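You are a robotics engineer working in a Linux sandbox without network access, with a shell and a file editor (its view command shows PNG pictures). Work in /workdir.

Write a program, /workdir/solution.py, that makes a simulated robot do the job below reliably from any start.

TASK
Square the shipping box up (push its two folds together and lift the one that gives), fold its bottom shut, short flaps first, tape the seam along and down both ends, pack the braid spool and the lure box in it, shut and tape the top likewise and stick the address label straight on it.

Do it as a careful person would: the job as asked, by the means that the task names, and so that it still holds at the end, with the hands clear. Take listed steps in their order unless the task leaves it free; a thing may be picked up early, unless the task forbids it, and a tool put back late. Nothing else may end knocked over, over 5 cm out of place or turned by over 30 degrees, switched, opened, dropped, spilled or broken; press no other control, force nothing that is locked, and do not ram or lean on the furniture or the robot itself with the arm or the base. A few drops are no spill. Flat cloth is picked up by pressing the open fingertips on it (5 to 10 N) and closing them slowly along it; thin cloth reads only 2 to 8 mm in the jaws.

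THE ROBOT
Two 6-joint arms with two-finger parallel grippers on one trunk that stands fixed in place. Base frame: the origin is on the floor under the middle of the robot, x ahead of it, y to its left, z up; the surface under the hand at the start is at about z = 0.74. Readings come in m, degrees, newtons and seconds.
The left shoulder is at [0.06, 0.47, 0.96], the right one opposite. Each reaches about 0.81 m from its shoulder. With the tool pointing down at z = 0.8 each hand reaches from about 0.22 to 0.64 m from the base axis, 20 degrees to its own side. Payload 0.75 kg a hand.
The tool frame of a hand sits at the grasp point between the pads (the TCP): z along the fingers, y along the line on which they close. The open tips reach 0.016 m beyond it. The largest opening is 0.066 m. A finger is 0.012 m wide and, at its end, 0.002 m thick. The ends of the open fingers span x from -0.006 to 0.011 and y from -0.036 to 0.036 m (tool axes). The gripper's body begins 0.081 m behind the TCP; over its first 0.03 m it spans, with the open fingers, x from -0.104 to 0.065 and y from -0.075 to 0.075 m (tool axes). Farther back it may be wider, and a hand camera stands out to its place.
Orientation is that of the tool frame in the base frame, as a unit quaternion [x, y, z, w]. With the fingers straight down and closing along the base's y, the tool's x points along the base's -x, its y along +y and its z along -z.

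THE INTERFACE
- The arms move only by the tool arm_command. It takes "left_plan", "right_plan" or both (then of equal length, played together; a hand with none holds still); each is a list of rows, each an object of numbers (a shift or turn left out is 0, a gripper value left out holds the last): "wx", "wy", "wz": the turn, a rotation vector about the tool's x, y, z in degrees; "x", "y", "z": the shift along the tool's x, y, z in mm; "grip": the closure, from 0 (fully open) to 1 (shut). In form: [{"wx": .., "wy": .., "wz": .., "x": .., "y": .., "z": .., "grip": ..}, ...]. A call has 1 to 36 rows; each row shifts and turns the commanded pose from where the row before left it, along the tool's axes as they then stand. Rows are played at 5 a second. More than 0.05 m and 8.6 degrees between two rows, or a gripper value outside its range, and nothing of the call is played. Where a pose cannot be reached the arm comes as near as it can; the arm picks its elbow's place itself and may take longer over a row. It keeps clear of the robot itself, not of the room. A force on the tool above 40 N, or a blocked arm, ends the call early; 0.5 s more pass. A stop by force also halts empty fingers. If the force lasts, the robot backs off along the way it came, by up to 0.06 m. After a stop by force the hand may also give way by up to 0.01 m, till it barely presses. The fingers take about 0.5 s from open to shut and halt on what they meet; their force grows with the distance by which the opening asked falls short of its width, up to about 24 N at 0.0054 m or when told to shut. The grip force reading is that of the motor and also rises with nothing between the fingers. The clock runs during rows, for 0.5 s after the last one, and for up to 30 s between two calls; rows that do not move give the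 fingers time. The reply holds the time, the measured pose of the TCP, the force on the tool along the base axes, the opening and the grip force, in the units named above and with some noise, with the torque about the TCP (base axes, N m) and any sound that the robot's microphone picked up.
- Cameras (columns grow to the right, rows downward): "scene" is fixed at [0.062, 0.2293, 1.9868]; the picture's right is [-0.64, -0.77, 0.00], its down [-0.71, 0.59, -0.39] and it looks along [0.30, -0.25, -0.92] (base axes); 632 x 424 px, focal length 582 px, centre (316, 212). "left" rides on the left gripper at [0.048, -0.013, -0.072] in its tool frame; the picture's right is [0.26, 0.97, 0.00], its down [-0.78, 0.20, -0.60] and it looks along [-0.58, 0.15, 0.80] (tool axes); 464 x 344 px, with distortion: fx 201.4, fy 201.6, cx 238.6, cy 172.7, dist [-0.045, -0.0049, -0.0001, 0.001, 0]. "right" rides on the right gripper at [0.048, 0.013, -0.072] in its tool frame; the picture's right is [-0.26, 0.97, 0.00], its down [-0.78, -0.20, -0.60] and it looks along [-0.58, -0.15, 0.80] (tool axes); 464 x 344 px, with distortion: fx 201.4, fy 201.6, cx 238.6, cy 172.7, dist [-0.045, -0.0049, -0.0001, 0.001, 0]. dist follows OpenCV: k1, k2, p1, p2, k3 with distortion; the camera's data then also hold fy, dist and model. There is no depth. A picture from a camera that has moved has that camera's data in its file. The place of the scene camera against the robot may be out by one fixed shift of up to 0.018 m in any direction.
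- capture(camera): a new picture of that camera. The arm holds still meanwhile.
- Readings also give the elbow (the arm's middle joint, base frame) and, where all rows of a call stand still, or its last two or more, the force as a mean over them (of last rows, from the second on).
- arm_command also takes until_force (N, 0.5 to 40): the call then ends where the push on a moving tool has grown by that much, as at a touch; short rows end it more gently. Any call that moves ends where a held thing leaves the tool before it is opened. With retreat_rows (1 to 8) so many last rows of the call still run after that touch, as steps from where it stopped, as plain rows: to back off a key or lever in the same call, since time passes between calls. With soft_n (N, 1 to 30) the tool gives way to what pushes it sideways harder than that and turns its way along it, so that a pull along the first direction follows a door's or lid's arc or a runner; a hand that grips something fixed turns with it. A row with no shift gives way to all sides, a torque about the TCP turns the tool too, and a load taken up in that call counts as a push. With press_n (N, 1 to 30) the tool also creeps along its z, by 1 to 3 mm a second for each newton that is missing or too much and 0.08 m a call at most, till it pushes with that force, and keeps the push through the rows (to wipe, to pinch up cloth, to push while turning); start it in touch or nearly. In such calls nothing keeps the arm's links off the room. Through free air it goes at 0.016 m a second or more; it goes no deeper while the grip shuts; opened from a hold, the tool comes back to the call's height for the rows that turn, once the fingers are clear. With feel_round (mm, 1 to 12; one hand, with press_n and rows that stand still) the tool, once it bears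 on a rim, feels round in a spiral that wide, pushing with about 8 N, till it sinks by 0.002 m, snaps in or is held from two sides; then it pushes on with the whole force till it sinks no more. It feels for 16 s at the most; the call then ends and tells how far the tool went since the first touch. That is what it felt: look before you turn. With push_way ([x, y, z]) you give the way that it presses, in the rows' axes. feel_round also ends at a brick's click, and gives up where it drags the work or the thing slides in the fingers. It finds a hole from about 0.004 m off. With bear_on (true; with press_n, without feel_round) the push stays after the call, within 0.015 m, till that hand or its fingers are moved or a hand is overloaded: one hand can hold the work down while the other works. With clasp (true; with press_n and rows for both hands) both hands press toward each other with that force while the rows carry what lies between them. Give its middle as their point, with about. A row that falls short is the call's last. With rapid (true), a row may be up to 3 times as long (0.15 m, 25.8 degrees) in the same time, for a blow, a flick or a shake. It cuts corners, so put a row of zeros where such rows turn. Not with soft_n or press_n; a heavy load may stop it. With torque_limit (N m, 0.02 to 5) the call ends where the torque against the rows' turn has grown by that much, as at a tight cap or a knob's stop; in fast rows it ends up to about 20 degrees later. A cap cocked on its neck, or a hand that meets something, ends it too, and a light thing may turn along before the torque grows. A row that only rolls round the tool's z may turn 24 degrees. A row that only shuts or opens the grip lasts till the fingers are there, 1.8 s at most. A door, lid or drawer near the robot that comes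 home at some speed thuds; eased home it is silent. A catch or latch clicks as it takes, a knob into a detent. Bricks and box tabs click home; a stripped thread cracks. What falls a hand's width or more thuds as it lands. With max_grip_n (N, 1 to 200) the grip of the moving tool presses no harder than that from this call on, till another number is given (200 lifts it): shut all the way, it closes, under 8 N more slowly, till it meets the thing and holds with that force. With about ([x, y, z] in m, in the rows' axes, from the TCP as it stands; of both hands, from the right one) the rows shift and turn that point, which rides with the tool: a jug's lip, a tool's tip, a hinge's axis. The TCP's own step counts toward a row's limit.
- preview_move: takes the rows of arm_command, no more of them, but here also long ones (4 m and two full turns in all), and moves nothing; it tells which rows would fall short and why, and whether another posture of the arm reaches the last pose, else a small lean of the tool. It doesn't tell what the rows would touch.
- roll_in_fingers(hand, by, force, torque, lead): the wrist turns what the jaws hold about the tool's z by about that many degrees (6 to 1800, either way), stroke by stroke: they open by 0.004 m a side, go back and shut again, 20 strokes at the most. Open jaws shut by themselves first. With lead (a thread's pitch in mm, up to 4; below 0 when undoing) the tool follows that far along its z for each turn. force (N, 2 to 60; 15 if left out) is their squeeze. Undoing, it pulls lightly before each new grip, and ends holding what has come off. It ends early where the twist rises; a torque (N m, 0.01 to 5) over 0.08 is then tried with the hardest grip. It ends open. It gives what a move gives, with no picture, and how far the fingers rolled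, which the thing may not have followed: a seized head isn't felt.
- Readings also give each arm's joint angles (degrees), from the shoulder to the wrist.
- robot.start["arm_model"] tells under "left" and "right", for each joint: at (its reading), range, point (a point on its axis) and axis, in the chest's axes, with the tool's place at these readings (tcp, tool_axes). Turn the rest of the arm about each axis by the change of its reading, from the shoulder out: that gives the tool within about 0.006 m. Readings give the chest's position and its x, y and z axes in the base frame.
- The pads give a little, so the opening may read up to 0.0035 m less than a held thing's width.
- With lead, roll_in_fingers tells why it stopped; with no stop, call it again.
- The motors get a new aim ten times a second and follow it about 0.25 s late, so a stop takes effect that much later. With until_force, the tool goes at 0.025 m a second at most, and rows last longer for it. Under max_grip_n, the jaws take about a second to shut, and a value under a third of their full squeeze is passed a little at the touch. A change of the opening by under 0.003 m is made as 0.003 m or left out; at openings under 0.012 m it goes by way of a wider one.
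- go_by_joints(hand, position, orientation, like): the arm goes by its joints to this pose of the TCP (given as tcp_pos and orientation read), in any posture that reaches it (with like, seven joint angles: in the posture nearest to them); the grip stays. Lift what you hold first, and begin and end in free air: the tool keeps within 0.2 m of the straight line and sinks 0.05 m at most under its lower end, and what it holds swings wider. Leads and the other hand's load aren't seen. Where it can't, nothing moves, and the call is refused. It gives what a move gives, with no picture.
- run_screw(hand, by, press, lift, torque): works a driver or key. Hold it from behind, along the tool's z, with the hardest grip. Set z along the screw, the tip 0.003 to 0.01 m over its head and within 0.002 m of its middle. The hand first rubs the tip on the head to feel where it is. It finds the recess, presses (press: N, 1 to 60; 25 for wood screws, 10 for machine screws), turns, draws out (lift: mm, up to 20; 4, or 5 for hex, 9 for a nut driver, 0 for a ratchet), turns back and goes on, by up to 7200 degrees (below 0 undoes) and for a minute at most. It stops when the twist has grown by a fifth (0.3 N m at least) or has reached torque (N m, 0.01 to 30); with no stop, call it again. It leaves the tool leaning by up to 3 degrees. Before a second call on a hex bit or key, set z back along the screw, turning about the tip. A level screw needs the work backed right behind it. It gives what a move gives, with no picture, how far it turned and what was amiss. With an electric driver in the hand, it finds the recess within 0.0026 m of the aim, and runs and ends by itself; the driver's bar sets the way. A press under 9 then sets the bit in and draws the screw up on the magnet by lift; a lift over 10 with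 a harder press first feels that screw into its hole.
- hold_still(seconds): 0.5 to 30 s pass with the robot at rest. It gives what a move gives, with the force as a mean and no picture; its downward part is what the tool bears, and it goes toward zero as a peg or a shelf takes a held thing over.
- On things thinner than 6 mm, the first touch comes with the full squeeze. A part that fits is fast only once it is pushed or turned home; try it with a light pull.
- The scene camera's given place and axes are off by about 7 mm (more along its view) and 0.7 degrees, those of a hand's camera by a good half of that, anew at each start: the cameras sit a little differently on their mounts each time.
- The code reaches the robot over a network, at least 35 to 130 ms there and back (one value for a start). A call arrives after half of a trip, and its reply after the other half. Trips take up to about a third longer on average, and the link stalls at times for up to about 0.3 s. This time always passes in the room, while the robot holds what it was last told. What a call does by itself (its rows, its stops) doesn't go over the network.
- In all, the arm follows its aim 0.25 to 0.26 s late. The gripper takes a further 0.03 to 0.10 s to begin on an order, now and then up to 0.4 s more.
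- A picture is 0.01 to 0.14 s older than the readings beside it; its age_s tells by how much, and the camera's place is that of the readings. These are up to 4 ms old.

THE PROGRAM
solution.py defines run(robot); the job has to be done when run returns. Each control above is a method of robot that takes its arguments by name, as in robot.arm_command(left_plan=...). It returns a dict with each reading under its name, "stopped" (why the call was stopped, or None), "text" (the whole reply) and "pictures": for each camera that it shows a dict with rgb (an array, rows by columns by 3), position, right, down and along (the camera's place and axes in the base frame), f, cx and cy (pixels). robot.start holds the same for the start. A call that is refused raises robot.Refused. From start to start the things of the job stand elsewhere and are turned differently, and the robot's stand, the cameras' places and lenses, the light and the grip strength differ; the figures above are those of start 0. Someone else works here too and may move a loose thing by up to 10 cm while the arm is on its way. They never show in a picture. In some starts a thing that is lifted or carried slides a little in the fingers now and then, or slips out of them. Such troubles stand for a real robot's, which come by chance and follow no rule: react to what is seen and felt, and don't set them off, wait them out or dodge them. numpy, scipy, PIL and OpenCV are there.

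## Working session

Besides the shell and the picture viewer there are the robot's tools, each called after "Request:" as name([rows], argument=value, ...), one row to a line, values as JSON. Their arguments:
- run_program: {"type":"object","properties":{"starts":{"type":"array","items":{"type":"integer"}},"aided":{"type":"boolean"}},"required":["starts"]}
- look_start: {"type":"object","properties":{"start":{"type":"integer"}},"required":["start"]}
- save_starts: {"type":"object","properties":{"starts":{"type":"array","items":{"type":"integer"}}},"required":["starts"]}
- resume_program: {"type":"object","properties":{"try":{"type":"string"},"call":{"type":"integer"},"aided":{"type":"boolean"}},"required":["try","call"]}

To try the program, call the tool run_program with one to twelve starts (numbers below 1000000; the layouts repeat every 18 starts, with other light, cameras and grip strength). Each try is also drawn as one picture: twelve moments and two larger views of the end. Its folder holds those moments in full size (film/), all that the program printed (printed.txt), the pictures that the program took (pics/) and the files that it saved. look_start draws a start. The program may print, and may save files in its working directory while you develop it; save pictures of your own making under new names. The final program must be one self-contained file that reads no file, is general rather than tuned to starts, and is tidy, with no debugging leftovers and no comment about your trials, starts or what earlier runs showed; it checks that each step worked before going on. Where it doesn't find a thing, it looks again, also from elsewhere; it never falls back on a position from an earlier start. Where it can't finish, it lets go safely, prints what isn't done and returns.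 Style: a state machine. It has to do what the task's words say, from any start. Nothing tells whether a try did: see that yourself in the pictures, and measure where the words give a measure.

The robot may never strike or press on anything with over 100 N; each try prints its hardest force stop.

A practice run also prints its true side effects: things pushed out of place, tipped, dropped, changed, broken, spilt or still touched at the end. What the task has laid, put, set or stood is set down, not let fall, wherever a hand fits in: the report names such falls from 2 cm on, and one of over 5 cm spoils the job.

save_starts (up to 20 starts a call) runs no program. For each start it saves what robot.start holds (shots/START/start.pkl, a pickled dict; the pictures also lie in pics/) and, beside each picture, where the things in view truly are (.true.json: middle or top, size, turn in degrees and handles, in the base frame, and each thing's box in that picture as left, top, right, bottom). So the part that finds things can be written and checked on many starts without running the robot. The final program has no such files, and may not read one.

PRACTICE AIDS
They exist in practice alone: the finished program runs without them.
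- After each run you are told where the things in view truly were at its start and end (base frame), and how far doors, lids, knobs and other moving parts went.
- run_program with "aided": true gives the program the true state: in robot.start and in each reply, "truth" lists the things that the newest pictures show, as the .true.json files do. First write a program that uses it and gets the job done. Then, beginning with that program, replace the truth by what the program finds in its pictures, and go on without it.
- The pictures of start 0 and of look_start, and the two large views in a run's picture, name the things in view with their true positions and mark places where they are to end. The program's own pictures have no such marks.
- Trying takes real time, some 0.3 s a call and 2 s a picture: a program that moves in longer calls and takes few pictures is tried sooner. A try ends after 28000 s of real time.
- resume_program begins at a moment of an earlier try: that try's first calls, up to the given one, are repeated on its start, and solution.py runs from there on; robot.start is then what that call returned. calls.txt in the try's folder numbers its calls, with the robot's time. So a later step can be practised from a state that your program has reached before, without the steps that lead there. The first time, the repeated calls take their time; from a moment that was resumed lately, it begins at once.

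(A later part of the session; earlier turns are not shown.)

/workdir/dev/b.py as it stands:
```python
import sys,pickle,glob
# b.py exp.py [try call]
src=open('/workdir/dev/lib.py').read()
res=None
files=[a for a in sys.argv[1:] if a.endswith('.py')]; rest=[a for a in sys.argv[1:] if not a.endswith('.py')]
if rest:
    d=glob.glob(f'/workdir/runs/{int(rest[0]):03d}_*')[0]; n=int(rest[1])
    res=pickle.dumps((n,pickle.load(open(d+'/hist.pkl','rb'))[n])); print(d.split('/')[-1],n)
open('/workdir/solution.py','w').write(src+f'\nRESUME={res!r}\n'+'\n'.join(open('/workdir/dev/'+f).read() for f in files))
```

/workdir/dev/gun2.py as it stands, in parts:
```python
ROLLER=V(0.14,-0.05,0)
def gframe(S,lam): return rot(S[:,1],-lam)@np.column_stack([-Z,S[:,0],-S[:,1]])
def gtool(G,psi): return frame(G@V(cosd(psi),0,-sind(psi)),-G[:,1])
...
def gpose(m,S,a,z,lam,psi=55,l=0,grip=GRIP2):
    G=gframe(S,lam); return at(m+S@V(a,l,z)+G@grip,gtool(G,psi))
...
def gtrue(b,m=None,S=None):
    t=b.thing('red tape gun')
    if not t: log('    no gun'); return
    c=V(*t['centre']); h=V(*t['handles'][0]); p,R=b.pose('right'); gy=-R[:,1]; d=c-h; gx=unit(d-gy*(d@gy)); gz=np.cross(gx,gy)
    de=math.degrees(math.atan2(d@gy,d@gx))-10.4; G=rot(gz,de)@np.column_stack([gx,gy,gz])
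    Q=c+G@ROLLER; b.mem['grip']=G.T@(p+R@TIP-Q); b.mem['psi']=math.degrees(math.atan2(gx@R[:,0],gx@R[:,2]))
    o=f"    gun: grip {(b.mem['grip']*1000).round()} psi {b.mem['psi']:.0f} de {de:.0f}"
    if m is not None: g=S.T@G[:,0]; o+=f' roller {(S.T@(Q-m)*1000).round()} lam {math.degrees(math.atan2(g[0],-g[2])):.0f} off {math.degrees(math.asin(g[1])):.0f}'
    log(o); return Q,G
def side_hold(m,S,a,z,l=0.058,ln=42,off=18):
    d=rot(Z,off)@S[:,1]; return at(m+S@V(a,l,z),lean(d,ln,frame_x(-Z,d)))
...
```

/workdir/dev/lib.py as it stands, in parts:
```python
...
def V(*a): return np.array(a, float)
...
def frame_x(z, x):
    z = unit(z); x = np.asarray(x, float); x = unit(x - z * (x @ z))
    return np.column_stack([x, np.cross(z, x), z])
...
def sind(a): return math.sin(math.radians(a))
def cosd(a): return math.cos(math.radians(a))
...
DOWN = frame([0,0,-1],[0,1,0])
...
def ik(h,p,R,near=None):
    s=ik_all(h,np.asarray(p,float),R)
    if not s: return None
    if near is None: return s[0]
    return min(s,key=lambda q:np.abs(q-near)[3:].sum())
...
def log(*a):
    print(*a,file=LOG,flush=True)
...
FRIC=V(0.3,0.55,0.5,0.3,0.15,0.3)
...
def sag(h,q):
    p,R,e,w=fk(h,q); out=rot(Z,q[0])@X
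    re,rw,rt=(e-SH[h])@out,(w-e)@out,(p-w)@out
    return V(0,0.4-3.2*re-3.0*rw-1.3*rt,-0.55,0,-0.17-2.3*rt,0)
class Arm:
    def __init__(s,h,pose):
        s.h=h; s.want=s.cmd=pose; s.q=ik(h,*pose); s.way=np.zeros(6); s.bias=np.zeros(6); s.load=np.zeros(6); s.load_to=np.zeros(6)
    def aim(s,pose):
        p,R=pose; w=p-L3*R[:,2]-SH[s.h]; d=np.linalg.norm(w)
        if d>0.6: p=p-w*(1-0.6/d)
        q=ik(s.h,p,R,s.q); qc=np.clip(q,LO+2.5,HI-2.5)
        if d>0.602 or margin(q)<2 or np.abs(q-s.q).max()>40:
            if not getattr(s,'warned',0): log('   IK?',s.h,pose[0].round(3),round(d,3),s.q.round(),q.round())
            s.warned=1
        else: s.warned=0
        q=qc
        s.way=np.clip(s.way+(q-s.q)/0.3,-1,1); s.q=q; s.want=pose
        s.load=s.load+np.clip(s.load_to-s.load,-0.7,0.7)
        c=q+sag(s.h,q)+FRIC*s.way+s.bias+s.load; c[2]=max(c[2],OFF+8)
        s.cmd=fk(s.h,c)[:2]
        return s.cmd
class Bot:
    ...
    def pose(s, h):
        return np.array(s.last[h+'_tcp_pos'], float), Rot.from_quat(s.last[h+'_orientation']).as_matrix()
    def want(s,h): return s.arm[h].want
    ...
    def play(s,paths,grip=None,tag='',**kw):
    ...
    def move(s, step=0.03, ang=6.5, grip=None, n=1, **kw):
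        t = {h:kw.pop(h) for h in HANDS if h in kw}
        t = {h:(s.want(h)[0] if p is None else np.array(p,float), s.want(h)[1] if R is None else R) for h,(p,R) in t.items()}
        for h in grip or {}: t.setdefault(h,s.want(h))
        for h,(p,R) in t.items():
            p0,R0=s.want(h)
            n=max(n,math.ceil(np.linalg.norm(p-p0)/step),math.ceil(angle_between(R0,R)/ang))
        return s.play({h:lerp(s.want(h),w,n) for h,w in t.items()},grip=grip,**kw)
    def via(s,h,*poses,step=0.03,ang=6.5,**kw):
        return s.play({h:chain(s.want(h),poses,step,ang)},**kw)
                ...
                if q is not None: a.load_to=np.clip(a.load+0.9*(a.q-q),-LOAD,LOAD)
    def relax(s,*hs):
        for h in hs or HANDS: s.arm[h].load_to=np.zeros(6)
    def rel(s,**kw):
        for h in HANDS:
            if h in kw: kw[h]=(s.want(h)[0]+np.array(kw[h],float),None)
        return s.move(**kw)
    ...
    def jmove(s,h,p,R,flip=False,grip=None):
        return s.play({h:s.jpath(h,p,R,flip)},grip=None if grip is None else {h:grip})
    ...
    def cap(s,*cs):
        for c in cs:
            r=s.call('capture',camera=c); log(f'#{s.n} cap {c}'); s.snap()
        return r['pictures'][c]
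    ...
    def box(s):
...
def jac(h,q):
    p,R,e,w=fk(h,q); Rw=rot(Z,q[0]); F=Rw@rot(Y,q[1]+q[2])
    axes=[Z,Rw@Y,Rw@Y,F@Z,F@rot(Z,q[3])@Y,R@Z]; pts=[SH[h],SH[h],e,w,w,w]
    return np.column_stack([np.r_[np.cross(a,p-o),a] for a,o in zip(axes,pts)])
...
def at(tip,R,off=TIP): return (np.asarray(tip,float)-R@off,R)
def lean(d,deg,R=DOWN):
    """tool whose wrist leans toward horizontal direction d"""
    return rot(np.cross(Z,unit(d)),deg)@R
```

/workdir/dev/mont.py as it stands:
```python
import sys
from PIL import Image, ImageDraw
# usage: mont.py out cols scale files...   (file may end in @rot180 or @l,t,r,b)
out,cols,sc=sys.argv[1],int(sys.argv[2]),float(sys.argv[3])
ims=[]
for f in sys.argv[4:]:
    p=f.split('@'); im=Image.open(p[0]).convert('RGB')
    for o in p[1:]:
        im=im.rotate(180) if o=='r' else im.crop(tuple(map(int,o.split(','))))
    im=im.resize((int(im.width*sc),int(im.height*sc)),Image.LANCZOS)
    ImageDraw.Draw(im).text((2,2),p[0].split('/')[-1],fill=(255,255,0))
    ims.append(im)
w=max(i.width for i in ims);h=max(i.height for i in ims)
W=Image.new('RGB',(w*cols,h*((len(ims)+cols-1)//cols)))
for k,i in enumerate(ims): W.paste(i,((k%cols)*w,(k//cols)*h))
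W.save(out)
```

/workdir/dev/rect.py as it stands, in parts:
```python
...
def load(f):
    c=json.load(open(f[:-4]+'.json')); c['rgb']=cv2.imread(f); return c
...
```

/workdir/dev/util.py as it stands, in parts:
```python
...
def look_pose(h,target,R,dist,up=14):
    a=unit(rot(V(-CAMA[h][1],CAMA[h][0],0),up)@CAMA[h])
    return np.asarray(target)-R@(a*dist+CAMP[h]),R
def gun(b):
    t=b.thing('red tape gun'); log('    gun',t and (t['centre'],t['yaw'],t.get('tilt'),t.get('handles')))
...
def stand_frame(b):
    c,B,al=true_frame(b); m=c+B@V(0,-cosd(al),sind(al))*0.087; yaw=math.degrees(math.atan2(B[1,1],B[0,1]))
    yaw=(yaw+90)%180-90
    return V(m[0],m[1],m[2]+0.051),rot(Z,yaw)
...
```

```bash
cd /workdir; ./dev/L
```

```text
/workdir/runs/057_start4
    gun: grip [-194.   35.    0.] psi 65 de 0 roller [174. -58.  11.] lam -0 off -11
#143  r 600 -279 1077 e -3 -2 -7 F -10 0 -5 w22
    gun: grip [-196.   36.    1.] psi 65 de -0 roller [168.  -6. -29.] lam -20 off -1
#144  r 586 -268 1048 e 0 0 -10 F 13 0 -6 w22
    gun: grip [-196.   36.    1.] psi 65 de 0 roller [148.  -6. -57.] lam -20 off -1
#145  r 557 -262 1051 e 11 -20 -7 F 14 -3 -4 w22
    gun: grip [-196.   38.   -0.] psi 65 de 3 roller [136. -12. -62.] lam -15 off -0
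#146  r 550 -259 1052 e 12 -23 -6 F 14 -2 -3 w23
    gun: grip [-196.   38.   -0.] psi 65 de 5 roller [137. -12. -65.] lam -12 off -0
#147  r 543 -253 1052 e 13 -23 -6 F 15 -3 -4 w23
    gun: grip [-196.   39.    0.] psi 65 de 8 roller [135. -13. -68.] lam -10 off -1
#148  r 511 -227 1086 e 9 -14 -9 F 12 -1 -5 w23
    gun: grip [-196.   39.    0.] psi 67 de 8 roller [126. -16. -43.] lam -1 off -3
#149  r 491 -211 1114 e 9 -12 -8 F 11 0 -4 w23
    gun: grip [-194.   39.    0.] psi 66 de 9 roller [126. -13. -18.] lam 7 off -2
#150  r 483 -205 1121 e 7 -10 -8 F 11 0 -3 w23
    gun: grip [-194.   39.    0.] psi 66 de 9 roller [127. -13. -11.] lam 10 off -2
#151  r 483 -204 1122 e 7 -9 -10 F 3 -2 -10 w23
    gun: grip [-195.   40.    1.] psi 66 de 9 roller [126. -13. -10.] lam 10 off -3
#152  r 483 -204 1126 e 7 -9 -10 F 4 -2 -10 w23
    gun: grip [-195.   39.    1.] psi 67 de 8 roller [125. -14.  -6.] lam 9 off -3
#153  r 482 -204 1130 e 6 -9 -10 F 3 -2 -10 w23
    gun: grip [-195.   39.    0.] psi 67 de 8 roller [125. -15.  -2.] lam 9 off -3
#154  r 482 -204 1136 e 5 -9 -8 F 2 -2 -8 w23
    gun: grip [-195.   39.    1.] psi 66 de 9 roller [126. -13.   4.] lam 10 off -3
#155  r 481 -202 1141 e 5 -7 -8 F 2 -2 -7 w23
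    gun: grip [-195.   38.    0.] psi 67 de 8 roller [119. -13.   8.] lam 8 off -3
#156  r 479 -201 1146 e 3 -6 -7 F 1 0 -7 w23
    gun: grip [-195.   38.    1.] psi 68 de 7 roller [113. -17.  13.] lam 7 off -4
#157  r 478 -202 1144 e 6 -10 4 F 8 0 3 w23
    gun: grip [-196.   39.    1.] psi 68 de 6 roller [112. -14.  12.] lam 7 off -3
    BOX[0.429, -0.038, 0.876] y146 t90 babof=90 fbof=90 lbof=90 lw=88 rbof=90 rw=88
#159  l 395 -39 969 e 1 1 0 F -7 7 -2 w66
#160  l 396 -41 946 e 3 0 15 F -3 4 12 w65
    BOX[0.431, -0.015, 0.876] y138 t90 babof=53 fbof=90 lbof=90 lw=88 rbof=90 rw=88
    gun: grip [-196.   38.   -0.] psi 68 de 2 roller [ 93. -13.  11.] lam 3 off -3
#161  r 400 -146 1139 e 5 -5 -2 F 9 3 0 w22
    gun: grip [-195.   37.   -0.] psi 67 de 2 roller [ 45. -12.   8.] lam 15 off -3
#162  r 317 -91 1131 e 2 -2 -2 F 3 1 0 w22
    gun: grip [-192.   31.   -1.] psi 65 de 2 roller [-19.  -4.  10.] lam 24 off -0
#163  r 245 -42 1118 e 3 -2 -2 F 1 -5 -4 w22
    gun: grip [-188.   29.   -0.] psi 62 de 2 roller [-78.   8.  11.] lam 32 off 3
    BOX[0.429, -0.019, 0.876] y137 t90 babof=29 fbof=90 lbof=94 lw=88 rbof=90 rw=88
#165  r 199 -11 1103 e 5 -3 -2 F 2 -6 -2 w22
    gun: grip [-186.   28.    0.] psi 60 de 2 roller [-106.   13.   13.] lam 41 off 4
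#166  r 158 18 1079 e 6 -2 -2 F 4 -6 -3 w22
    gun: grip [-185.   27.    0.] psi 57 de 2 roller [-124.   25.   18.] lam 54 off 8
#167  r 128 36 1050 e 4 -2 -4 F 4 -7 -3 w22
    gun: grip [-184.   26.   -0.] psi 56 de 1 roller [-141.   27.   13.] lam 63 off 9
#168  r 131 33 1037 e -2 1 2 F -1 3 2 w22
    gun: grip [-183.   26.    0.] psi 56 de 1 roller [-130.   30.   13.] lam 67 off 10
#169  r 137 27 1027 e -9 4 5 F -5 2 4 w22
    gun: grip [-184.   26.   -0.] psi 53 de 2 roller [-119.   41.   14.] lam 71 off 14
#170  r 137 28 1016 e -10 5 10 F -4 3 6 w22
    gun: grip [-183.   26.    0.] psi 53 de 5 roller [-116.   44.   14.] lam 74 off 14
#171  r 138 29 999 e -9 5 12 F -4 3 8 w24
    gun: grip [-182.   26.    1.] psi 52 de 10 roller [-112.   49.   16.] lam 81 off 15
    BOX[0.43, -0.018, 0.876] y138 t90 babof=48 fbof=90 lbof=91 lw=88 rbof=90 rw=88
```

```bash
cd /workdir/dev; python3 - <<'E'
s=open('lib.py').read()
s=s.replace("        c=q+sag(s.h,q)+FRIC*s.way+s.bias+s.load;","""        s.wr=s.wr+np.clip(s.wr_to-s.wr,-WSTEP,WSTEP)
        c=q+np.degrees(jac(s.h,q).T@s.wr/KP)+sag(s.h,q)+FRIC*s.way+s.bias+s.load;""")
s=s.replace("s.load_to=np.zeros(6)\n    def aim","s.load_to=np.zeros(6); s.wr=np.zeros(6); s.wr_to=np.zeros(6)\n    def aim")
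s=s.replace("LOAD=V(","KP=V(43,265,227,78,37,10.4); WSTEP=V(1,1,2,.25,.25,.25)\nLOAD=V(")
s=s.replace("    def relax(s,*hs):","""    def exert(s,h,*loads):
        \"\"\"loads: (force, offset from the TCP)\"\"\"
        s.arm[h].wr_to=sum((np.r_[f,np.cross(r,f)] for f,r in loads),np.zeros(6))
    def felt(s,h):
        \"\"\"wrench the hand exerts, from the joints' give\"\"\"
        a=s.arm[h]; q=ik(h,*s.pose(h),a.q); J=jac(h,a.q); tau=J.T@a.wr+KP*np.radians(a.q-q+a.load)
        return np.linalg.solve(J@np.diag(1/KP)@J.T+np.diag([0,0,0,1,1,1])*1e-2,J@(tau/KP))
    def relax(s,*hs):""")
open('lib.py','w').write(s)
s=open('gun2.py').read()
s=s.replace("ROLLER=V(0.14,-0.05,0)","ROLLER=V(0.14,-0.05,0.003)")
s=s.replace("    log(o); return Q,G","    log(o,'felt',b.felt('right')[:3].round(1)); return Q,G")
open('gun2.py','w').write(s)
E
cat > f4.py <<'E'
def exp(b):
    m,S=stand_frame(b); b.mem.update(m=m,S=S); gtrue(b,m,S); T=dict(g=b.mem['grip'],psi=b.mem['psi'],l=0)
    def go(a,z,lam,F=V(0,0,0),step=0.008,gain=0.8):
        G=gframe(S,lam); b.exert('right',(S@F,-G@T['g']),(4*Z,G@V(0.07,0.015,0)))
        b.move(right=gpose(m,S,a,z,lam,psi=T['psi'],grip=T['g'],l=T['l']),step=step,n=3); Q,_=gtrue(b,m,S); T['l']-=gain*((Q-m)@S[:,1])
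    err=lambda:S.T@(b.pose('right')[0]-b.want('right')[0])
    go(0.17,-0.02,-20,step=0.03,gain=0); T=dict(g=b.mem['grip'],psi=b.mem['psi'],l=0)
    go(0.15,-0.05,-20); W=V(-3.8,0,0)
    go(0.119,-0.05,-20,W); go(0.119,-0.03,-10,W); go(0.119,-0.01,-3,W); z=-0.01
    while z<0.035 and err()[0]>-0.012:
        z+=0.005; go(0.119,z,0,W,gain=0)
    D=V(0,0,-6); z-=0.002; go(0.08,z,0,D); b.box()
    b.relax(); b.via('left',(b.want('left')[0]+S@V(-0.01,0,0.05),None),side_hold(m,S,-0.03,0.03)); b.move(left=side_hold(m,S,-0.03,-0.008),step=0.01); b.box()
    for a,lam in((0.04,10),(0,18),(-0.04,24),(-0.09,30)):
        z+=np.clip(err()[2],-0.004,0.004); go(a,z,lam,D)
    b.box(); b.cap('scene'); b.mem.update(z=z,T=T)
    for a,lam in((-0.115,40),(-0.13,52),(-0.14,62)): go(a,z,lam,D)
    for a,dz,lam in((-0.125,-0.02,66),(-0.125,-0.035,68),(-0.125,-0.05,68),(-0.125,-0.065,68)): go(a,z+dz,lam,V(4.5,0,0))
    b.box()
E
python3 b.py util.py gun2.py f4.py 55 142
```

```text
055_start4 142
```

Request:
resume_program(try="055_start4", call=142, aided=true)

```text
start 4: the program ran to its end; ended at 301 s after 25 calls; force stops 0; side effects: order carton front bottom is still touched; order gun is still touched; picture: runs/058_start4/film.png
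truly, at the start (base frame, m): shipping box middle [0.45, -0.09, 0.742], turned -90.0 degrees; braid spool middle [0.41, 0.085, 0.76], turned -173.0 degrees; shipping box inside top [0.405, -0.09, 0.828], turned -90.0 degrees; lure box middle [0.389, 0.234, 0.757], turned -20.0 degrees; address label middle [0.57, 0.14, 0.815], turned -90.0 degrees; shipping box front bottom flap middle [0.356, -0.09, 0.742], turned to 0.0 degrees (shut 90.0, open 0.0); shipping box left bottom flap middle [0.36, -0.055, 0.749], turned to 0.0 degrees (shut 90.0, open 0.0); shipping box back bottom flap middle [0.356, -0.26, 0.752], turned to 0.0 degrees (shut 90.0, open 0.0); shipping box left wall middle [0.45, -0.055, 0.749], turned to 2.0 degrees (shut 90.0, open 0.0); shipping box back wall middle [0.45, -0.26, 0.752], turned to 178.0 degrees (shut 90.0, open 0.0); label feeder middle [0.596, 0.14, 0.777], turned -90.0 degrees; shipping box left top flap middle [0.54, -0.055, 0.749], turned to 0.0 degrees (shut 90.0, open 0.0); shipping box front top flap middle [0.544, -0.09, 0.742], turned to 0.0 degrees (shut 90.0, open 0.0); shipping box back top flap middle [0.544, -0.26, 0.752], turned to 0.0 degrees (shut 90.0, open 0.0); black crank grip middle [0.48, 0.485, 0.766], turned -90.0 degrees; gold cap nut middle [0.55, 0.5, 0.757], turned -90.0 degrees
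truly, at the end (base frame, m): shipping box middle [0.433, -0.047, 0.876], turned 147.0 degrees; braid spool middle [0.41, 0.085, 0.76], turned -173.0 degrees; shipping box inside top [0.386, -0.119, 0.921], turned 147.0 degrees; lure box middle [0.389, 0.234, 0.757], turned -20.0 degrees; address label middle [0.57, 0.14, 0.815], turned -90.0 degrees; shipping box front bottom flap middle [0.41, -0.083, 0.927], turned to 90.2 degrees (shut 90.0, open 0.0); red tape gun middle [0.209, 0.012, 1.012], turned -36.0 degrees; shipping box right bottom flap middle [0.316, -0.075, 0.923], turned to 90.0 degrees (shut 90.0, open 0.0); shipping box back bottom flap middle [0.356, -0.152, 0.927], turned to 89.5 degrees (shut 90.0, open 0.0); shipping box left bottom flap middle [0.45, -0.159, 0.923], turned to 90.0 degrees (shut 90.0, open 0.0); shipping box right wall middle [0.281, -0.051, 0.876], turned to 87.7 degrees (shut 90.0, open 0.0); shipping box back wall middle [0.333, -0.188, 0.876], turned to 92.3 degrees (shut 90.0, open 0.0); shipping box left wall middle [0.485, -0.184, 0.876], turned to 87.7 degrees (shut 90.0, open 0.0); shipping box right top flap middle [0.281, -0.05, 0.787], turned to 0.2 degrees (shut 90.0, open 0.0); label feeder middle [0.596, 0.14, 0.777], turned -90.0 degrees; leaflet middle [0.784, -0.175, 0.873], turned -90.0 degrees
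truly, parts that move: shipping box front bottom flap turns from 90 (shut) to 0 (open) degrees: 0 at the start, 0 to 90.3 on the way, 90.2 at the end; shipping box left bottom flap turns from 90 (shut) to 0 (open) degrees: 0 at the start, 0 to 90 on the way, 90 at the end; shipping box back bottom flap turns from 90 (shut) to 0 (open) degrees: 0 at the start, 0 to 89.5 on the way, 89.5 at the end; shipping box left wall turns from 90 (shut) to 0 (open) degrees: 2 at the start, 2 to 87.8 on the way, 87.7 at the end; shipping box back wall turns from 90 (shut) to 0 (open) degrees: 178 at the start, 92.2 to 178 on the way, 92.3 at the end; shipping box left top flap turns from 90 (shut) to 0 (open) degrees: 0 at the start, 0 to 0 on the way, 0 at the end; shipping box front top flap turns from 90 (shut) to 0 (open) degrees: 0 at the start, 0 to 0 on the way, 0 at the end; shipping box back top flap turns from 90 (shut) to 0 (open) degrees: 0 at the start, 0 to 0 on the way, 0 at the end
```

```bash
cd /workdir; ./dev/L
```

```text
/workdir/runs/058_start4
    gun: grip [-194.   35.   -3.] psi 65 de 0 roller [174. -61.  11.] lam -0 off -11 felt [2.6 1.2 3.6]
#143  r 601 -276 1086 e -3 -1 2 F -11 0 -5 w22
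    gun: grip [-196.   35.   -2.] psi 65 de -0 roller [167.  -4. -20.] lam -20 off -1 felt [6.2 1.6 2.4]
#144  r 588 -267 1053 e 0 -1 -2 F 13 0 -6 w22
    gun: grip [-196.   36.   -2.] psi 65 de -0 roller [149.  -2. -51.] lam -20 off -0 felt [-1.7  0.2  4.9]
#145  r 561 -247 1055 e -1 0 -1 F 15 -3 -4 w23
    gun: grip [-197.   38.   -2.] psi 67 de 8 roller [135.  -7. -61.] lam -13 off -2 felt [-5.4  2.4  3. ]
#146  r 534 -221 1088 e -5 4 -3 F 13 -1 -4 w24
    !! None ['heard: rip']
    gun: grip [-197.   39.   -2.] psi 68 de 10 roller [136.  -5. -41.] lam -2 off -3 felt [-1.   3.   4.4]
#147  r 516 -204 1115 e -4 4 -3 F 13 -1 -4 w24
    !! None ['heard: rip']
    gun: grip [-196.   39.   -2.] psi 67 de 9 roller [135.   2. -17.] lam 4 off -3 felt [-2.7  2.   4.7]
#148  r 506 -199 1122 e -4 5 -3 F 13 0 -4 w24
    !! None ['heard: rip']
    gun: grip [-195.   39.   -2.] psi 68 de 10 roller [136.  -2. -10.] lam 8 off -3 felt [-2.1  1.9  4. ]
#149  r 506 -199 1125 e -5 5 -5 F 4 -2 -9 w24
    gun: grip [-195.   39.   -2.] psi 68 de 10 roller [136.  -2.  -7.] lam 8 off -3 felt [-1.2  2.   5.5]
#150  r 506 -198 1130 e -5 5 -6 F 4 -3 -9 w24
    gun: grip [-196.   39.   -2.] psi 67 de 10 roller [135.  -0.  -3.] lam 8 off -3 felt [-2.2  1.6  5.7]
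#151  r 503 -196 1140 e -8 8 0 F 3 -2 -6 w24
    !! None ['heard: rip']
    gun: grip [-196.   38.   -2.] psi 68 de 9 roller [129.   2.   8.] lam 7 off -2 felt [1.7 3.1 3.1]
#152  r 499 -191 1148 e -12 13 3 F 2 -1 -8 w23
    gun: grip [-197.   37.   -2.] psi 68 de 3 roller [100.   2.  17.] lam 0 off -3 felt [1.8 2.4 2.1]
#153  r 479 -186 1148 e 1 -3 5 F 6 2 4 w22
    !! None ['heard: rip']
    gun: grip [-198.   37.   -3.] psi 67 de -1 roller [85. -1. 16.] lam 1 off -2 felt [ 2.5  2.1 -4.6]
    BOX[0.434, -0.043, 0.876] y147 t90 babof=90 fbof=90 lbof=90 lw=88 rbof=90 rw=88
#154  l 396 -40 969 e 2 1 0 F -7 6 0 w66
#155  l 395 -41 946 e 1 -1 15 F 0 2 14 w65
    BOX[0.433, -0.045, 0.876] y147 t90 babof=90 fbof=90 lbof=90 lw=88 rbof=90 rw=88
#156  r 415 -141 1148 e 0 -1 -2 F 7 2 2 w22
    !! None ['heard: rip, rip']
    gun: grip [-196.   37.   -4.] psi 67 de 0 roller [42. -1. 15.] lam 11 off -2 felt [ 2.   2.9 -0.7]
#157  r 360 -104 1144 e 2 -3 -2 F 5 5 3 w22
    !! None ['heard: rip']
    gun: grip [-195.   34.   -5.] psi 67 de 1 roller [ 5. -0. 16.] lam 18 off -2 felt [ 1.7  3.3 -1.2]
#158  r 310 -70 1136 e 3 -3 -4 F 1 -4 2 w22
    !! None ['heard: rip']
    gun: grip [-192.   31.   -4.] psi 66 de 1 roller [-30.   1.  16.] lam 25 off -2 felt [1.1 4.4 0.4]
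#159  r 251 -31 1126 e 2 -2 -4 F 0 -5 -2 w22
    !! None ['heard: rip, rip']
    gun: grip [-189.   29.   -4.] psi 66 de 1 roller [-84.   4.  16.] lam 31 off -1 felt [0.3 2.9 0.2]
    BOX[0.432, -0.046, 0.876] y147 t90 babof=90 fbof=90 lbof=90 lw=88 rbof=90 rw=88
#161  r 201 -2 1111 e 2 -2 -3 F 0 -7 -2 w22
    !! None ['heard: rip']
    gun: grip [-187.   28.   -4.] psi 65 de 1 roller [-117.    4.   16.] lam 39 off -0 felt [-0.4  5.1 -0.2]
#162  r 156 23 1079 e 0 -2 -10 F 2 -7 -5 w22
    gun: grip [-185.   27.   -3.] psi 65 de 1 roller [-140.   -4.    6.] lam 49 off -1 felt [0.1 3.8 2.6]
#163  r 128 45 1053 e 0 -2 -10 F 2 -9 -5 w22
    gun: grip [-185.   26.   -4.] psi 64 de 1 roller [-151.    1.    4.] lam 59 off -0 felt [0.1 4.6 1.7]
#164  r 160 32 1034 e 27 -10 3 F 0 2 -1 w22
    !! None ['heard: snap']
    gun: grip [-185.   26.   -4.] psi 64 de 1 roller [-97.  -0.  17.] lam 70 off -3 felt [1.1 1.2 1.3]
#165  r 160 35 1021 e 30 -9 11 F 0 2 3 w22
    !! None ['heard: rip']
    gun: grip [-185.   26.   -4.] psi 65 de 1 roller [-92.   2.  17.] lam 74 off -3 felt [-0.6  1.4 -1.8]
#166  r 157 35 1010 e 28 -8 15 F -1 3 5 w22
    gun: grip [-185.   26.   -4.] psi 65 de 3 roller [-91.   3.  15.] lam 77 off -2 felt [-1.   0.6 -3.9]
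#167  r 156 34 996 e 29 -6 16 F 1 2 5 w23
    gun: grip [-186.   26.   -4.] psi 65 de 8 roller [-85.   0.  16.] lam 82 off -3 felt [-1.2 -1.7 -4.7]
    BOX[0.433, -0.047, 0.876] y147 t90 babof=90 fbof=90 lbof=90 lw=88 rbof=90 rw=88
```

```bash
cd /workdir/dev; cat > f4.py <<'E'
def exp(b):
    m,S,T,z=(b.mem[k] for k in ('m','S','T','z'))
    def go(a,z,lam,F=V(0,0,0),step=0.008,gain=0.8):
        G=gframe(S,lam); b.exert('right',(S@F,-G@T['g']),(4*Z,G@V(0.07,0.015,0)))
        b.move(right=gpose(m,S,a,z,lam,psi=T['psi'],grip=T['g'],l=T['l']),step=step,n=3); Q,_=gtrue(b,m,S); T['l']-=gain*((Q-m)@S[:,1])
    log(z); D=V(0,0,-5)
    go(-0.115,z,40,D); go(-0.13,z-0.002,50,D); go(-0.135,z-0.015,56)
    for dz in (-0.02,-0.035,-0.05,-0.065): go(-0.13,z+dz,60,V(3,0,0))
    b.box()
    go(-0.16,z-0.065,55); go(-0.17,z-0.03,40); go(-0.19,z,30); go(-0.22,z+0.03,15)
    b.box()
E
python3 b.py util.py gun2.py f4.py 58 160; python3 - <<'E'
import pickle
h=pickle.load(open('/workdir/runs/058_start4/hist.pkl','rb')); print(h[160][1].keys())
h[160][1].update(T=h[161][1]['T'],z=h[161][1]['z']); pickle.dump(h,open('/workdir/runs/058_start4/hist.pkl','wb'))
E
python3 b.py util.py gun2.py f4.py 58 160
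```

```text
058_start4 160
dict_keys(['c', 'B', 'u', 'm', 'S', 'tip', 'G', 'grip', 'psi'])
058_start4 160
```

Request:
resume_program(try="058_start4", call=160, aided=true)

```text
start 4: the program ran to its end; ended at 308 s after 11 calls; force stops 0; side effects: order carton front bottom is still touched; order gun is still touched; picture: runs/059_start4/film.png
truly, at the start (base frame, m): shipping box middle [0.45, -0.09, 0.742], turned -90.0 degrees; braid spool middle [0.41, 0.085, 0.76], turned -173.0 degrees; shipping box inside top [0.405, -0.09, 0.828], turned -90.0 degrees; lure box middle [0.389, 0.234, 0.757], turned -20.0 degrees; address label middle [0.57, 0.14, 0.815], turned -90.0 degrees; shipping box front bottom flap middle [0.356, -0.09, 0.742], turned to 0.0 degrees (shut 90.0, open 0.0); shipping box left bottom flap middle [0.36, -0.055, 0.749], turned to 0.0 degrees (shut 90.0, open 0.0); shipping box back bottom flap middle [0.356, -0.26, 0.752], turned to 0.0 degrees (shut 90.0, open 0.0); shipping box left wall middle [0.45, -0.055, 0.749], turned to 2.0 degrees (shut 90.0, open 0.0); shipping box back wall middle [0.45, -0.26, 0.752], turned to 178.0 degrees (shut 90.0, open 0.0); label feeder middle [0.596, 0.14, 0.777], turned -90.0 degrees; shipping box left top flap middle [0.54, -0.055, 0.749], turned to 0.0 degrees (shut 90.0, open 0.0); shipping box front top flap middle [0.544, -0.09, 0.742], turned to 0.0 degrees (shut 90.0, open 0.0); shipping box back top flap middle [0.544, -0.26, 0.752], turned to 0.0 degrees (shut 90.0, open 0.0); black crank grip middle [0.48, 0.485, 0.766], turned -90.0 degrees; gold cap nut middle [0.55, 0.5, 0.757], turned -90.0 degrees
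truly, at the end (base frame, m): shipping box middle [0.433, -0.047, 0.876], turned 147.0 degrees; braid spool middle [0.41, 0.085, 0.76], turned -173.0 degrees; shipping box inside top [0.385, -0.119, 0.921], turned 147.0 degrees; lure box middle [0.389, 0.234, 0.757], turned -20.0 degrees; address label middle [0.57, 0.14, 0.815], turned -90.0 degrees; shipping box front bottom flap middle [0.409, -0.083, 0.927], turned to 90.2 degrees (shut 90.0, open 0.0); red tape gun middle [0.219, 0.007, 1.118], turned -48.0 degrees; shipping box right bottom flap middle [0.316, -0.075, 0.923], turned to 90.0 degrees (shut 90.0, open 0.0); shipping box back bottom flap middle [0.355, -0.152, 0.927], turned to 89.5 degrees (shut 90.0, open 0.0); shipping box left bottom flap middle [0.449, -0.159, 0.923], turned to 90.0 degrees (shut 90.0, open 0.0); shipping box right wall middle [0.281, -0.05, 0.876], turned to 87.7 degrees (shut 90.0, open 0.0); shipping box back wall middle [0.332, -0.188, 0.876], turned to 92.3 degrees (shut 90.0, open 0.0); shipping box left wall middle [0.484, -0.184, 0.876], turned to 87.7 degrees (shut 90.0, open 0.0); shipping box right top flap middle [0.281, -0.05, 0.787], turned to 0.2 degrees (shut 90.0, open 0.0); label feeder middle [0.596, 0.14, 0.777], turned -90.0 degrees; leaflet middle [0.784, -0.175, 0.873], turned -90.0 degrees
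truly, parts that move: shipping box front bottom flap turns from 90 (shut) to 0 (open) degrees: 0 at the start, 0 to 90.3 on the way, 90.2 at the end; shipping box left bottom flap turns from 90 (shut) to 0 (open) degrees: 0 at the start, 0 to 90 on the way, 90 at the end; shipping box back bottom flap turns from 90 (shut) to 0 (open) degrees: 0 at the start, 0 to 89.6 on the way, 89.5 at the end; shipping box left wall turns from 90 (shut) to 0 (open) degrees: 2 at the start, 2 to 87.8 on the way, 87.7 at the end; shipping box back wall turns from 90 (shut) to 0 (open) degrees: 178 at the start, 92.2 to 178 on the way, 92.3 at the end; shipping box left top flap turns from 90 (shut) to 0 (open) degrees: 0 at the start, 0 to 0 on the way, 0 at the end; shipping box front top flap turns from 90 (shut) to 0 (open) degrees: 0 at the start, 0 to 0 on the way, 0 at the end; shipping box back top flap turns from 90 (shut) to 0 (open) degrees: 0 at the start, 0 to 0 on the way, 0 at the end
```

```bash
cd /workdir; ./dev/L
```

```text
/workdir/runs/059_start4
0.009349801208639364
#161  r 200 -1 1111 e 1 -2 -3 F 0 -6 -2 w22
    gun: grip [-187.   28.   -4.] psi 65 de 1 roller [-116.    2.   16.] lam 39 off -1 felt [0.1 3.9 0.3]
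#162  r 161 22 1084 e 1 -2 -8 F 2 -8 -7 w22
    gun: grip [-186.   27.   -4.] psi 65 de 1 roller [-136.   -1.    8.] lam 48 off -1 felt [0.2 4.  2.5]
#163  r 147 33 1066 e 3 -2 2 F 2 -8 -5 w22
    gun: grip [-185.   27.   -4.] psi 65 de 1 roller [-133.    2.   12.] lam 57 off -0 felt [0.1 1.7 1.9]
#164  r 154 30 1053 e 15 -7 5 F -1 2 0 w22
    gun: grip [-185.   27.   -4.] psi 65 de 1 roller [-112.   -1.   17.] lam 64 off -2 felt [1.3 2.8 0.2]
#165  r 154 32 1045 e 15 -5 12 F -1 2 4 w22
    !! None ['heard: rip']
    gun: grip [-185.   26.   -3.] psi 64 de 1 roller [-109.    5.   16.] lam 66 off -1 felt [ 0.8 -0.4 -2.6]
#166  r 156 29 1035 e 19 -4 16 F 0 3 6 w22
    gun: grip [-184.   26.   -4.] psi 64 de 4 roller [-101.    3.   16.] lam 69 off -1 felt [-0.1 -2.8 -4.8]
#167  r 155 28 1021 e 19 -4 17 F -1 3 6 w23
    !! None ['heard: rip']
    gun: grip [-184.   26.   -4.] psi 65 de 9 roller [-94.  -2.  16.] lam 74 off -2 felt [-0.5 -4.1 -5.2]
    BOX[0.433, -0.046, 0.876] y147 t90 babof=90 fbof=90 lbof=90 lw=88 rbof=90 rw=88
#168  r 121 42 1020 e -1 -1 4 F 2 -5 -4 w23
    !! None ['heard: rip']
    gun: grip [-186.   28.   -5.] psi 67 de -4 roller [-173.  -12.  -48.] lam 51 off -2 felt [0.5 1.9 0.3]
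#169  r 156 31 1081 e 2 -1 -3 F 0 0 -9 w23
    gun: grip [-188.   28.   -5.] psi 67 de -4 roller [-177.   -2.  -18.] lam 37 off -3 felt [-0.4  1.6  5.8]
#170  r 166 27 1127 e 0 0 -3 F 0 0 -9 w23
    gun: grip [-189.   28.   -5.] psi 68 de -4 roller [-197.   -3.   13.] lam 27 off -3 felt [-0.3  1.2  5.3]
#171  r 185 17 1170 e 0 0 -1 F -2 0 -9 w23
    !! None ['heard: snap']
    gun: grip [-191.   28.   -4.] psi 68 de -3 roller [-226.    0.   44.] lam 12 off -3 felt [-0.4  0.2  4.7]
    BOX[0.433, -0.047, 0.876] y147 t90 babof=90 fbof=90 lbof=90 lw=88 rbof=90 rw=88
```

```bash
cd /workdir/dev; cat > f4.py <<'E'
def exp(b):
    m,S,T,z=(b.mem[k] for k in ('m','S','T','z'))
    def go(a,z,lam,F=V(0,0,0),step=0.008,gain=0.8):
        G=gframe(S,lam); b.exert('right',(S@F,-G@T['g']),(4*Z,G@V(0.07,0.015,0)))
        b.move(right=gpose(m,S,a,z,lam,psi=T['psi'],grip=T['g'],l=T['l']),step=step,n=3); Q,_=gtrue(b,m,S); T['l']-=gain*((Q-m)@S[:,1])
    D=V(0,0,-5)
    go(-0.115,z,40,D); go(-0.145,z-0.004,50,D); go(-0.148,z-0.04,58)
    for dz in (-0.04,-0.055,-0.075): go(-0.13,z+dz,60,V(3,0,0))
    b.box()
    go(-0.17,z-0.07,55); go(-0.19,z-0.02,35); go(-0.22,z+0.05,15); b.box()
    b.relax(); b.rel(left=(0,0,0.06)); b.move(left=(V(0.36,0.15,1.0),None))
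    tip,G=b.mem['tip'],b.mem['G']; R=gtool(G,90)
    b.exert('right',(4*Z,V(0,0,0)))
    b.move(right=gpose(m,S,-0.1,0.06,0,l=-0.2)); b.move(right=gpose(m,S,0.12,0.0,0,l=-0.22)); b.cap('scene')
    b.jmove('right',V(0.40,-0.48,1.05),R); gtrue(b); r=0.195
    b.move(right=at(tip+G@V(r*(1-cosd(30)),0,r*sind(30)+0.02),R)); gtrue(b); gun(b)
    b.exert('right',(2*Z,V(0,0,0))); b.move(right=at(tip+G@V(r*(1-cosd(30)),0,r*sind(30)),R),step=0.006,grip={'right':1},max_grip_n=10); gtrue(b)
    b.play({'right':[at(tip+G@V(r*(1-cosd(a)),0,r*sind(a)),R) for a in range(27,-1,-3)]}); gtrue(b); gun(b)
    b.exert('right'); b.move(grip={'right':0},n=4,max_grip_n=200); b.rel(right=(0,0,0.1)); gun(b)
    p,R=look_pose('right',m+S@V(0.12,0,-0.03),lean(S[:,0],10,frame_x(-Z,S[:,0])),0.16,up=25); b.jmove('right',V(0.40,-0.48,1.05),DOWN); b.move(right=(p,R)); b.cap('right','scene')
E
python3 b.py util.py gun2.py f4.py 58 160
```

```text
058_start4 160
```

Request:
resume_program(try="058_start4", call=160, aided=true)

```text
start 4: the program ran to its end; ended at 359 s after 27 calls; force stops 0; side effects: none; picture: runs/060_start4/film.png
truly, at the start (base frame, m): shipping box middle [0.45, -0.09, 0.742], turned -90.0 degrees; braid spool middle [0.41, 0.085, 0.76], turned -173.0 degrees; shipping box inside top [0.405, -0.09, 0.828], turned -90.0 degrees; lure box middle [0.389, 0.234, 0.757], turned -20.0 degrees; address label middle [0.57, 0.14, 0.815], turned -90.0 degrees; shipping box front bottom flap middle [0.356, -0.09, 0.742], turned to 0.0 degrees (shut 90.0, open 0.0); shipping box left bottom flap middle [0.36, -0.055, 0.749], turned to 0.0 degrees (shut 90.0, open 0.0); shipping box back bottom flap middle [0.356, -0.26, 0.752], turned to 0.0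 degrees (shut 90.0, open 0.0); shipping box left wall middle [0.45, -0.055, 0.749], turned to 2.0 degrees (shut 90.0, open 0.0); shipping box back wall middle [0.45, -0.26, 0.752], turned to 178.0 degrees (shut 90.0, open 0.0); label feeder middle [0.596, 0.14, 0.777], turned -90.0 degrees; shipping box left top flap middle [0.54, -0.055, 0.749], turned to 0.0 degrees (shut 90.0, open 0.0); shipping box front top flap middle [0.544, -0.09, 0.742], turned to 0.0 degrees (shut 90.0, open 0.0); shipping box back top flap middle [0.544, -0.26, 0.752], turned to 0.0 degrees (shut 90.0, open 0.0); black crank grip middle [0.48, 0.485, 0.766], turned -90.0 degrees; gold cap nut middle [0.55, 0.5, 0.757], turned -90.0 degrees
truly, at the end (base frame, m): shipping box middle [0.436, -0.043, 0.876], turned 149.0 degrees; braid spool middle [0.41, 0.085, 0.76], turned -173.0 degrees; shipping box inside top [0.391, -0.117, 0.921], turned 149.0 degrees; lure box middle [0.389, 0.234, 0.757], turned -20.0 degrees; address label middle [0.57, 0.14, 0.815], turned -90.0 degrees; shipping box left wall middle [0.493, -0.178, 0.876], turned to 87.7 degrees (shut 90.0, open 0.0); shipping box left top flap middle [0.493, -0.178, 0.787], turned to -0.3 degrees (shut 90.0, open 0.0); shipping box left bottom flap middle [0.457, -0.155, 0.923], turned to 90.0 degrees (shut 90.0, open 0.0); shipping box back bottom flap middle [0.363, -0.152, 0.928], turned to 89.5 degrees (shut 90.0, open 0.0); shipping box back wall middle [0.341, -0.189, 0.876], turned to 92.3 degrees (shut 90.0, open 0.0); shipping box front bottom flap middle [0.413, -0.08, 0.927], turned to 90.2 degrees (shut 90.0, open 0.0); shipping box back top flap middle [0.342, -0.188, 0.783], turned to 1.1 degrees (shut 90.0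, open 0.0); shipping box right bottom flap middle [0.32, -0.077, 0.923], turned to 90.0 degrees (shut 90.0, open 0.0); leaflet middle [0.784, -0.175, 0.873], turned -90.0 degrees; shipping box right wall middle [0.284, -0.054, 0.876], turned to 87.7 degrees (shut 90.0, open 0.0); shipping box front top flap middle [0.435, -0.043, 0.783], turned to 0.6 degrees (shut 90.0, open 0.0)
truly, parts that move: shipping box front bottom flap turns from 90 (shut) to 0 (open) degrees: 0 at the start, 0 to 90.3 on the way, 90.2 at the end; shipping box left bottom flap turns from 90 (shut) to 0 (open) degrees: 0 at the start, 0 to 90 on the way, 90 at the end; shipping box back bottom flap turns from 90 (shut) to 0 (open) degrees: 0 at the start, 0 to 89.5 on the way, 89.5 at the end; shipping box left wall turns from 90 (shut) to 0 (open) degrees: 2 at the start, 2 to 87.7 on the way, 87.7 at the end; shipping box back wall turns from 90 (shut) to 0 (open) degrees: 178 at the start, 92.3 to 178 on the way, 92.3 at the end; shipping box left top flap turns from 90 (shut) to 0 (open) degrees: 0 at the start, -0.3 to 0 on the way, -0.3 at the end; shipping box front top flap turns from 90 (shut) to 0 (open) degrees: 0 at the start, -3 to 0.6 on the way, 0.6 at the end; shipping box back top flap turns from 90 (shut) to 0 (open) degrees: 0 at the start, 0 to 1.1 on the way, 1.1 at the end
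```

```bash
cd /workdir; ./dev/L; d=$(ls -d runs/* | tail -1); ls $d/pics/*.png | tail -3
```

```text
/workdir/runs/060_start4
#161  r 200 -1 1110 e 1 -1 -4 F 0 -7 -2 w22
    gun: grip [-187.   28.   -4.] psi 65 de 1 roller [-115.    3.   16.] lam 40 off -1 felt [-0.3  3.6  1.8]
#162  r 149 30 1082 e 1 -1 -7 F 3 -8 -7 w22
    gun: grip [-186.   27.   -4.] psi 65 de 1 roller [-152.    1.    6.] lam 48 off -0 felt [-0.8  4.   2.4]
#163  r 131 42 1037 e 3 -2 3 F 0 1 -1 w22
    gun: grip [-185.   27.   -4.] psi 64 de 1 roller [-148.    2.  -13.] lam 59 off 0 felt [0.  1.7 1.3]
#164  r 140 33 1030 e 3 -2 2 F -7 11 -6 w22
    !! None ['heard: rip']
    gun: grip [-185.   27.   -4.] psi 64 de -0 roller [-130.   -1.  -12.] lam 61 off -0 felt [ 3.4 -1.9  2.7]
#165  r 142 33 1019 e 4 -2 6 F -6 3 -1 w22
    !! None ['heard: rip']
    gun: grip [-184.   27.   -4.] psi 64 de -1 roller [-131.    3.  -26.] lam 60 off 1 felt [ 2.7  1.2 -0.1]
#166  r 143 31 999 e 6 -2 6 F -5 4 -1 w22
    !! None ['heard: rip']
    gun: grip [-184.   27.   -3.] psi 64 de -2 roller [-130.    1.  -46.] lam 60 off 0 felt [ 2.5 -1.5 -0.6]
    BOX[0.437, -0.046, 0.876] y149 t90 babof=90 fbof=90 lbof=90 lw=88 rbof=90 rw=88
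#167  r 117 45 1014 e 4 -3 2 F 3 -6 -5 w22
    gun: grip [-184.   27.   -4.] psi 64 de -2 roller [-173.   -3.  -48.] lam 54 off 0 felt [-0.   2.9  2. ]
#168  r 147 27 1100 e 1 -1 -3 F 0 0 -10 w22
    gun: grip [-187.   28.   -3.] psi 65 de -1 roller [-191.   -1.   -3.] lam 34 off 0 felt [0.2 1.2 5.1]
#169  r 178 8 1190 e -1 1 -2 F 0 1 -9 w22
    !! None ['heard: snap']
    gun: grip [-190.   27.   -4.] psi 65 de -1 roller [-218.   -0.   65.] lam 14 off -0 felt [-0.7 -0.4  5.4]
    BOX[0.437, -0.046, 0.876] y149 t90 babof=90 fbof=90 lbof=90 lw=88 rbof=90 rw=88
#170  l 397 -37 985 e 3 3 -6 F 1 -1 -2 w66
#171  l 362 151 998 e 2 1 -2 F 5 -3 0 w66
#172  r 220 -245 1187 e 1 0 3 F 1 3 -1 w22
#173  r 391 -383 1122 e 0 0 -3 F -5 2 -7 w22
#175  r 392 -447 1055 e -8 33 5 F -7 -1 -8 w22
#176  r 397 -479 1049 e -3 1 -1 F -7 -2 -8 w22
    gun: grip [-189.   35.   -7.] psi 61 de -2 felt [ 4.2 -0.4  6.2]
#177  r 445 -510 898 e -1 2 2 F 2 1 -2 w22
    gun: grip [-188.   33.   -7.] psi 61 de -0 felt [ 0.3 -0.7  0.9]
    gun ([0.485, -0.486, 0.862], 9.0, 29, [[0.408, -0.516, 0.908]])
#178  r 446 -511 879 e 0 1 2 F 0 0 2 w22
    gun: grip [-188.   33.   -6.] psi 57 de -1 felt [ 1.2 -0.5 -0.9]
#179  r 421 -516 783 e 1 0 4 F 0 -1 7 w22
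    gun: grip [-192.   31.   -5.] psi 90 de 1 felt [ 2.7 -0.6 -5.1]
    gun ([0.468, -0.488, 0.769], 11.0, 0, [[0.379, -0.523, 0.769]])
#180  r 418 -516 778 e -1 0 -1 F -2 0 2 w66
#181  r 420 -516 878 e 0 1 -1 F 0 0 -4 w66
    gun ([0.467, -0.488, 0.769], 11.0, 0, [[0.379, -0.523, 0.769]])
#182  r 415 -491 993 e 15 -11 -57 F 1 0 -3 w66
#183  r 398 -480 1050 e -2 0 0 F -1 0 -4 w66
#184  r 511 -296 924 e -34 -48 39 F -9 -3 -1 w66
#185  r 544 -247 889 e -1 2 4 F -11 -6 -1 w66
runs/060_start4/pics/222_scene.png
runs/060_start4/pics/236_right.png
runs/060_start4/pics/237_scene.png
```

```bash
cd /workdir; d=runs/060_start4/pics; python3 dev/mont.py /tmp/a.png 2 1.5 $d/237_scene.png@200,80,500,380 $d/236_right.png@r
```

```text
(no output)
```

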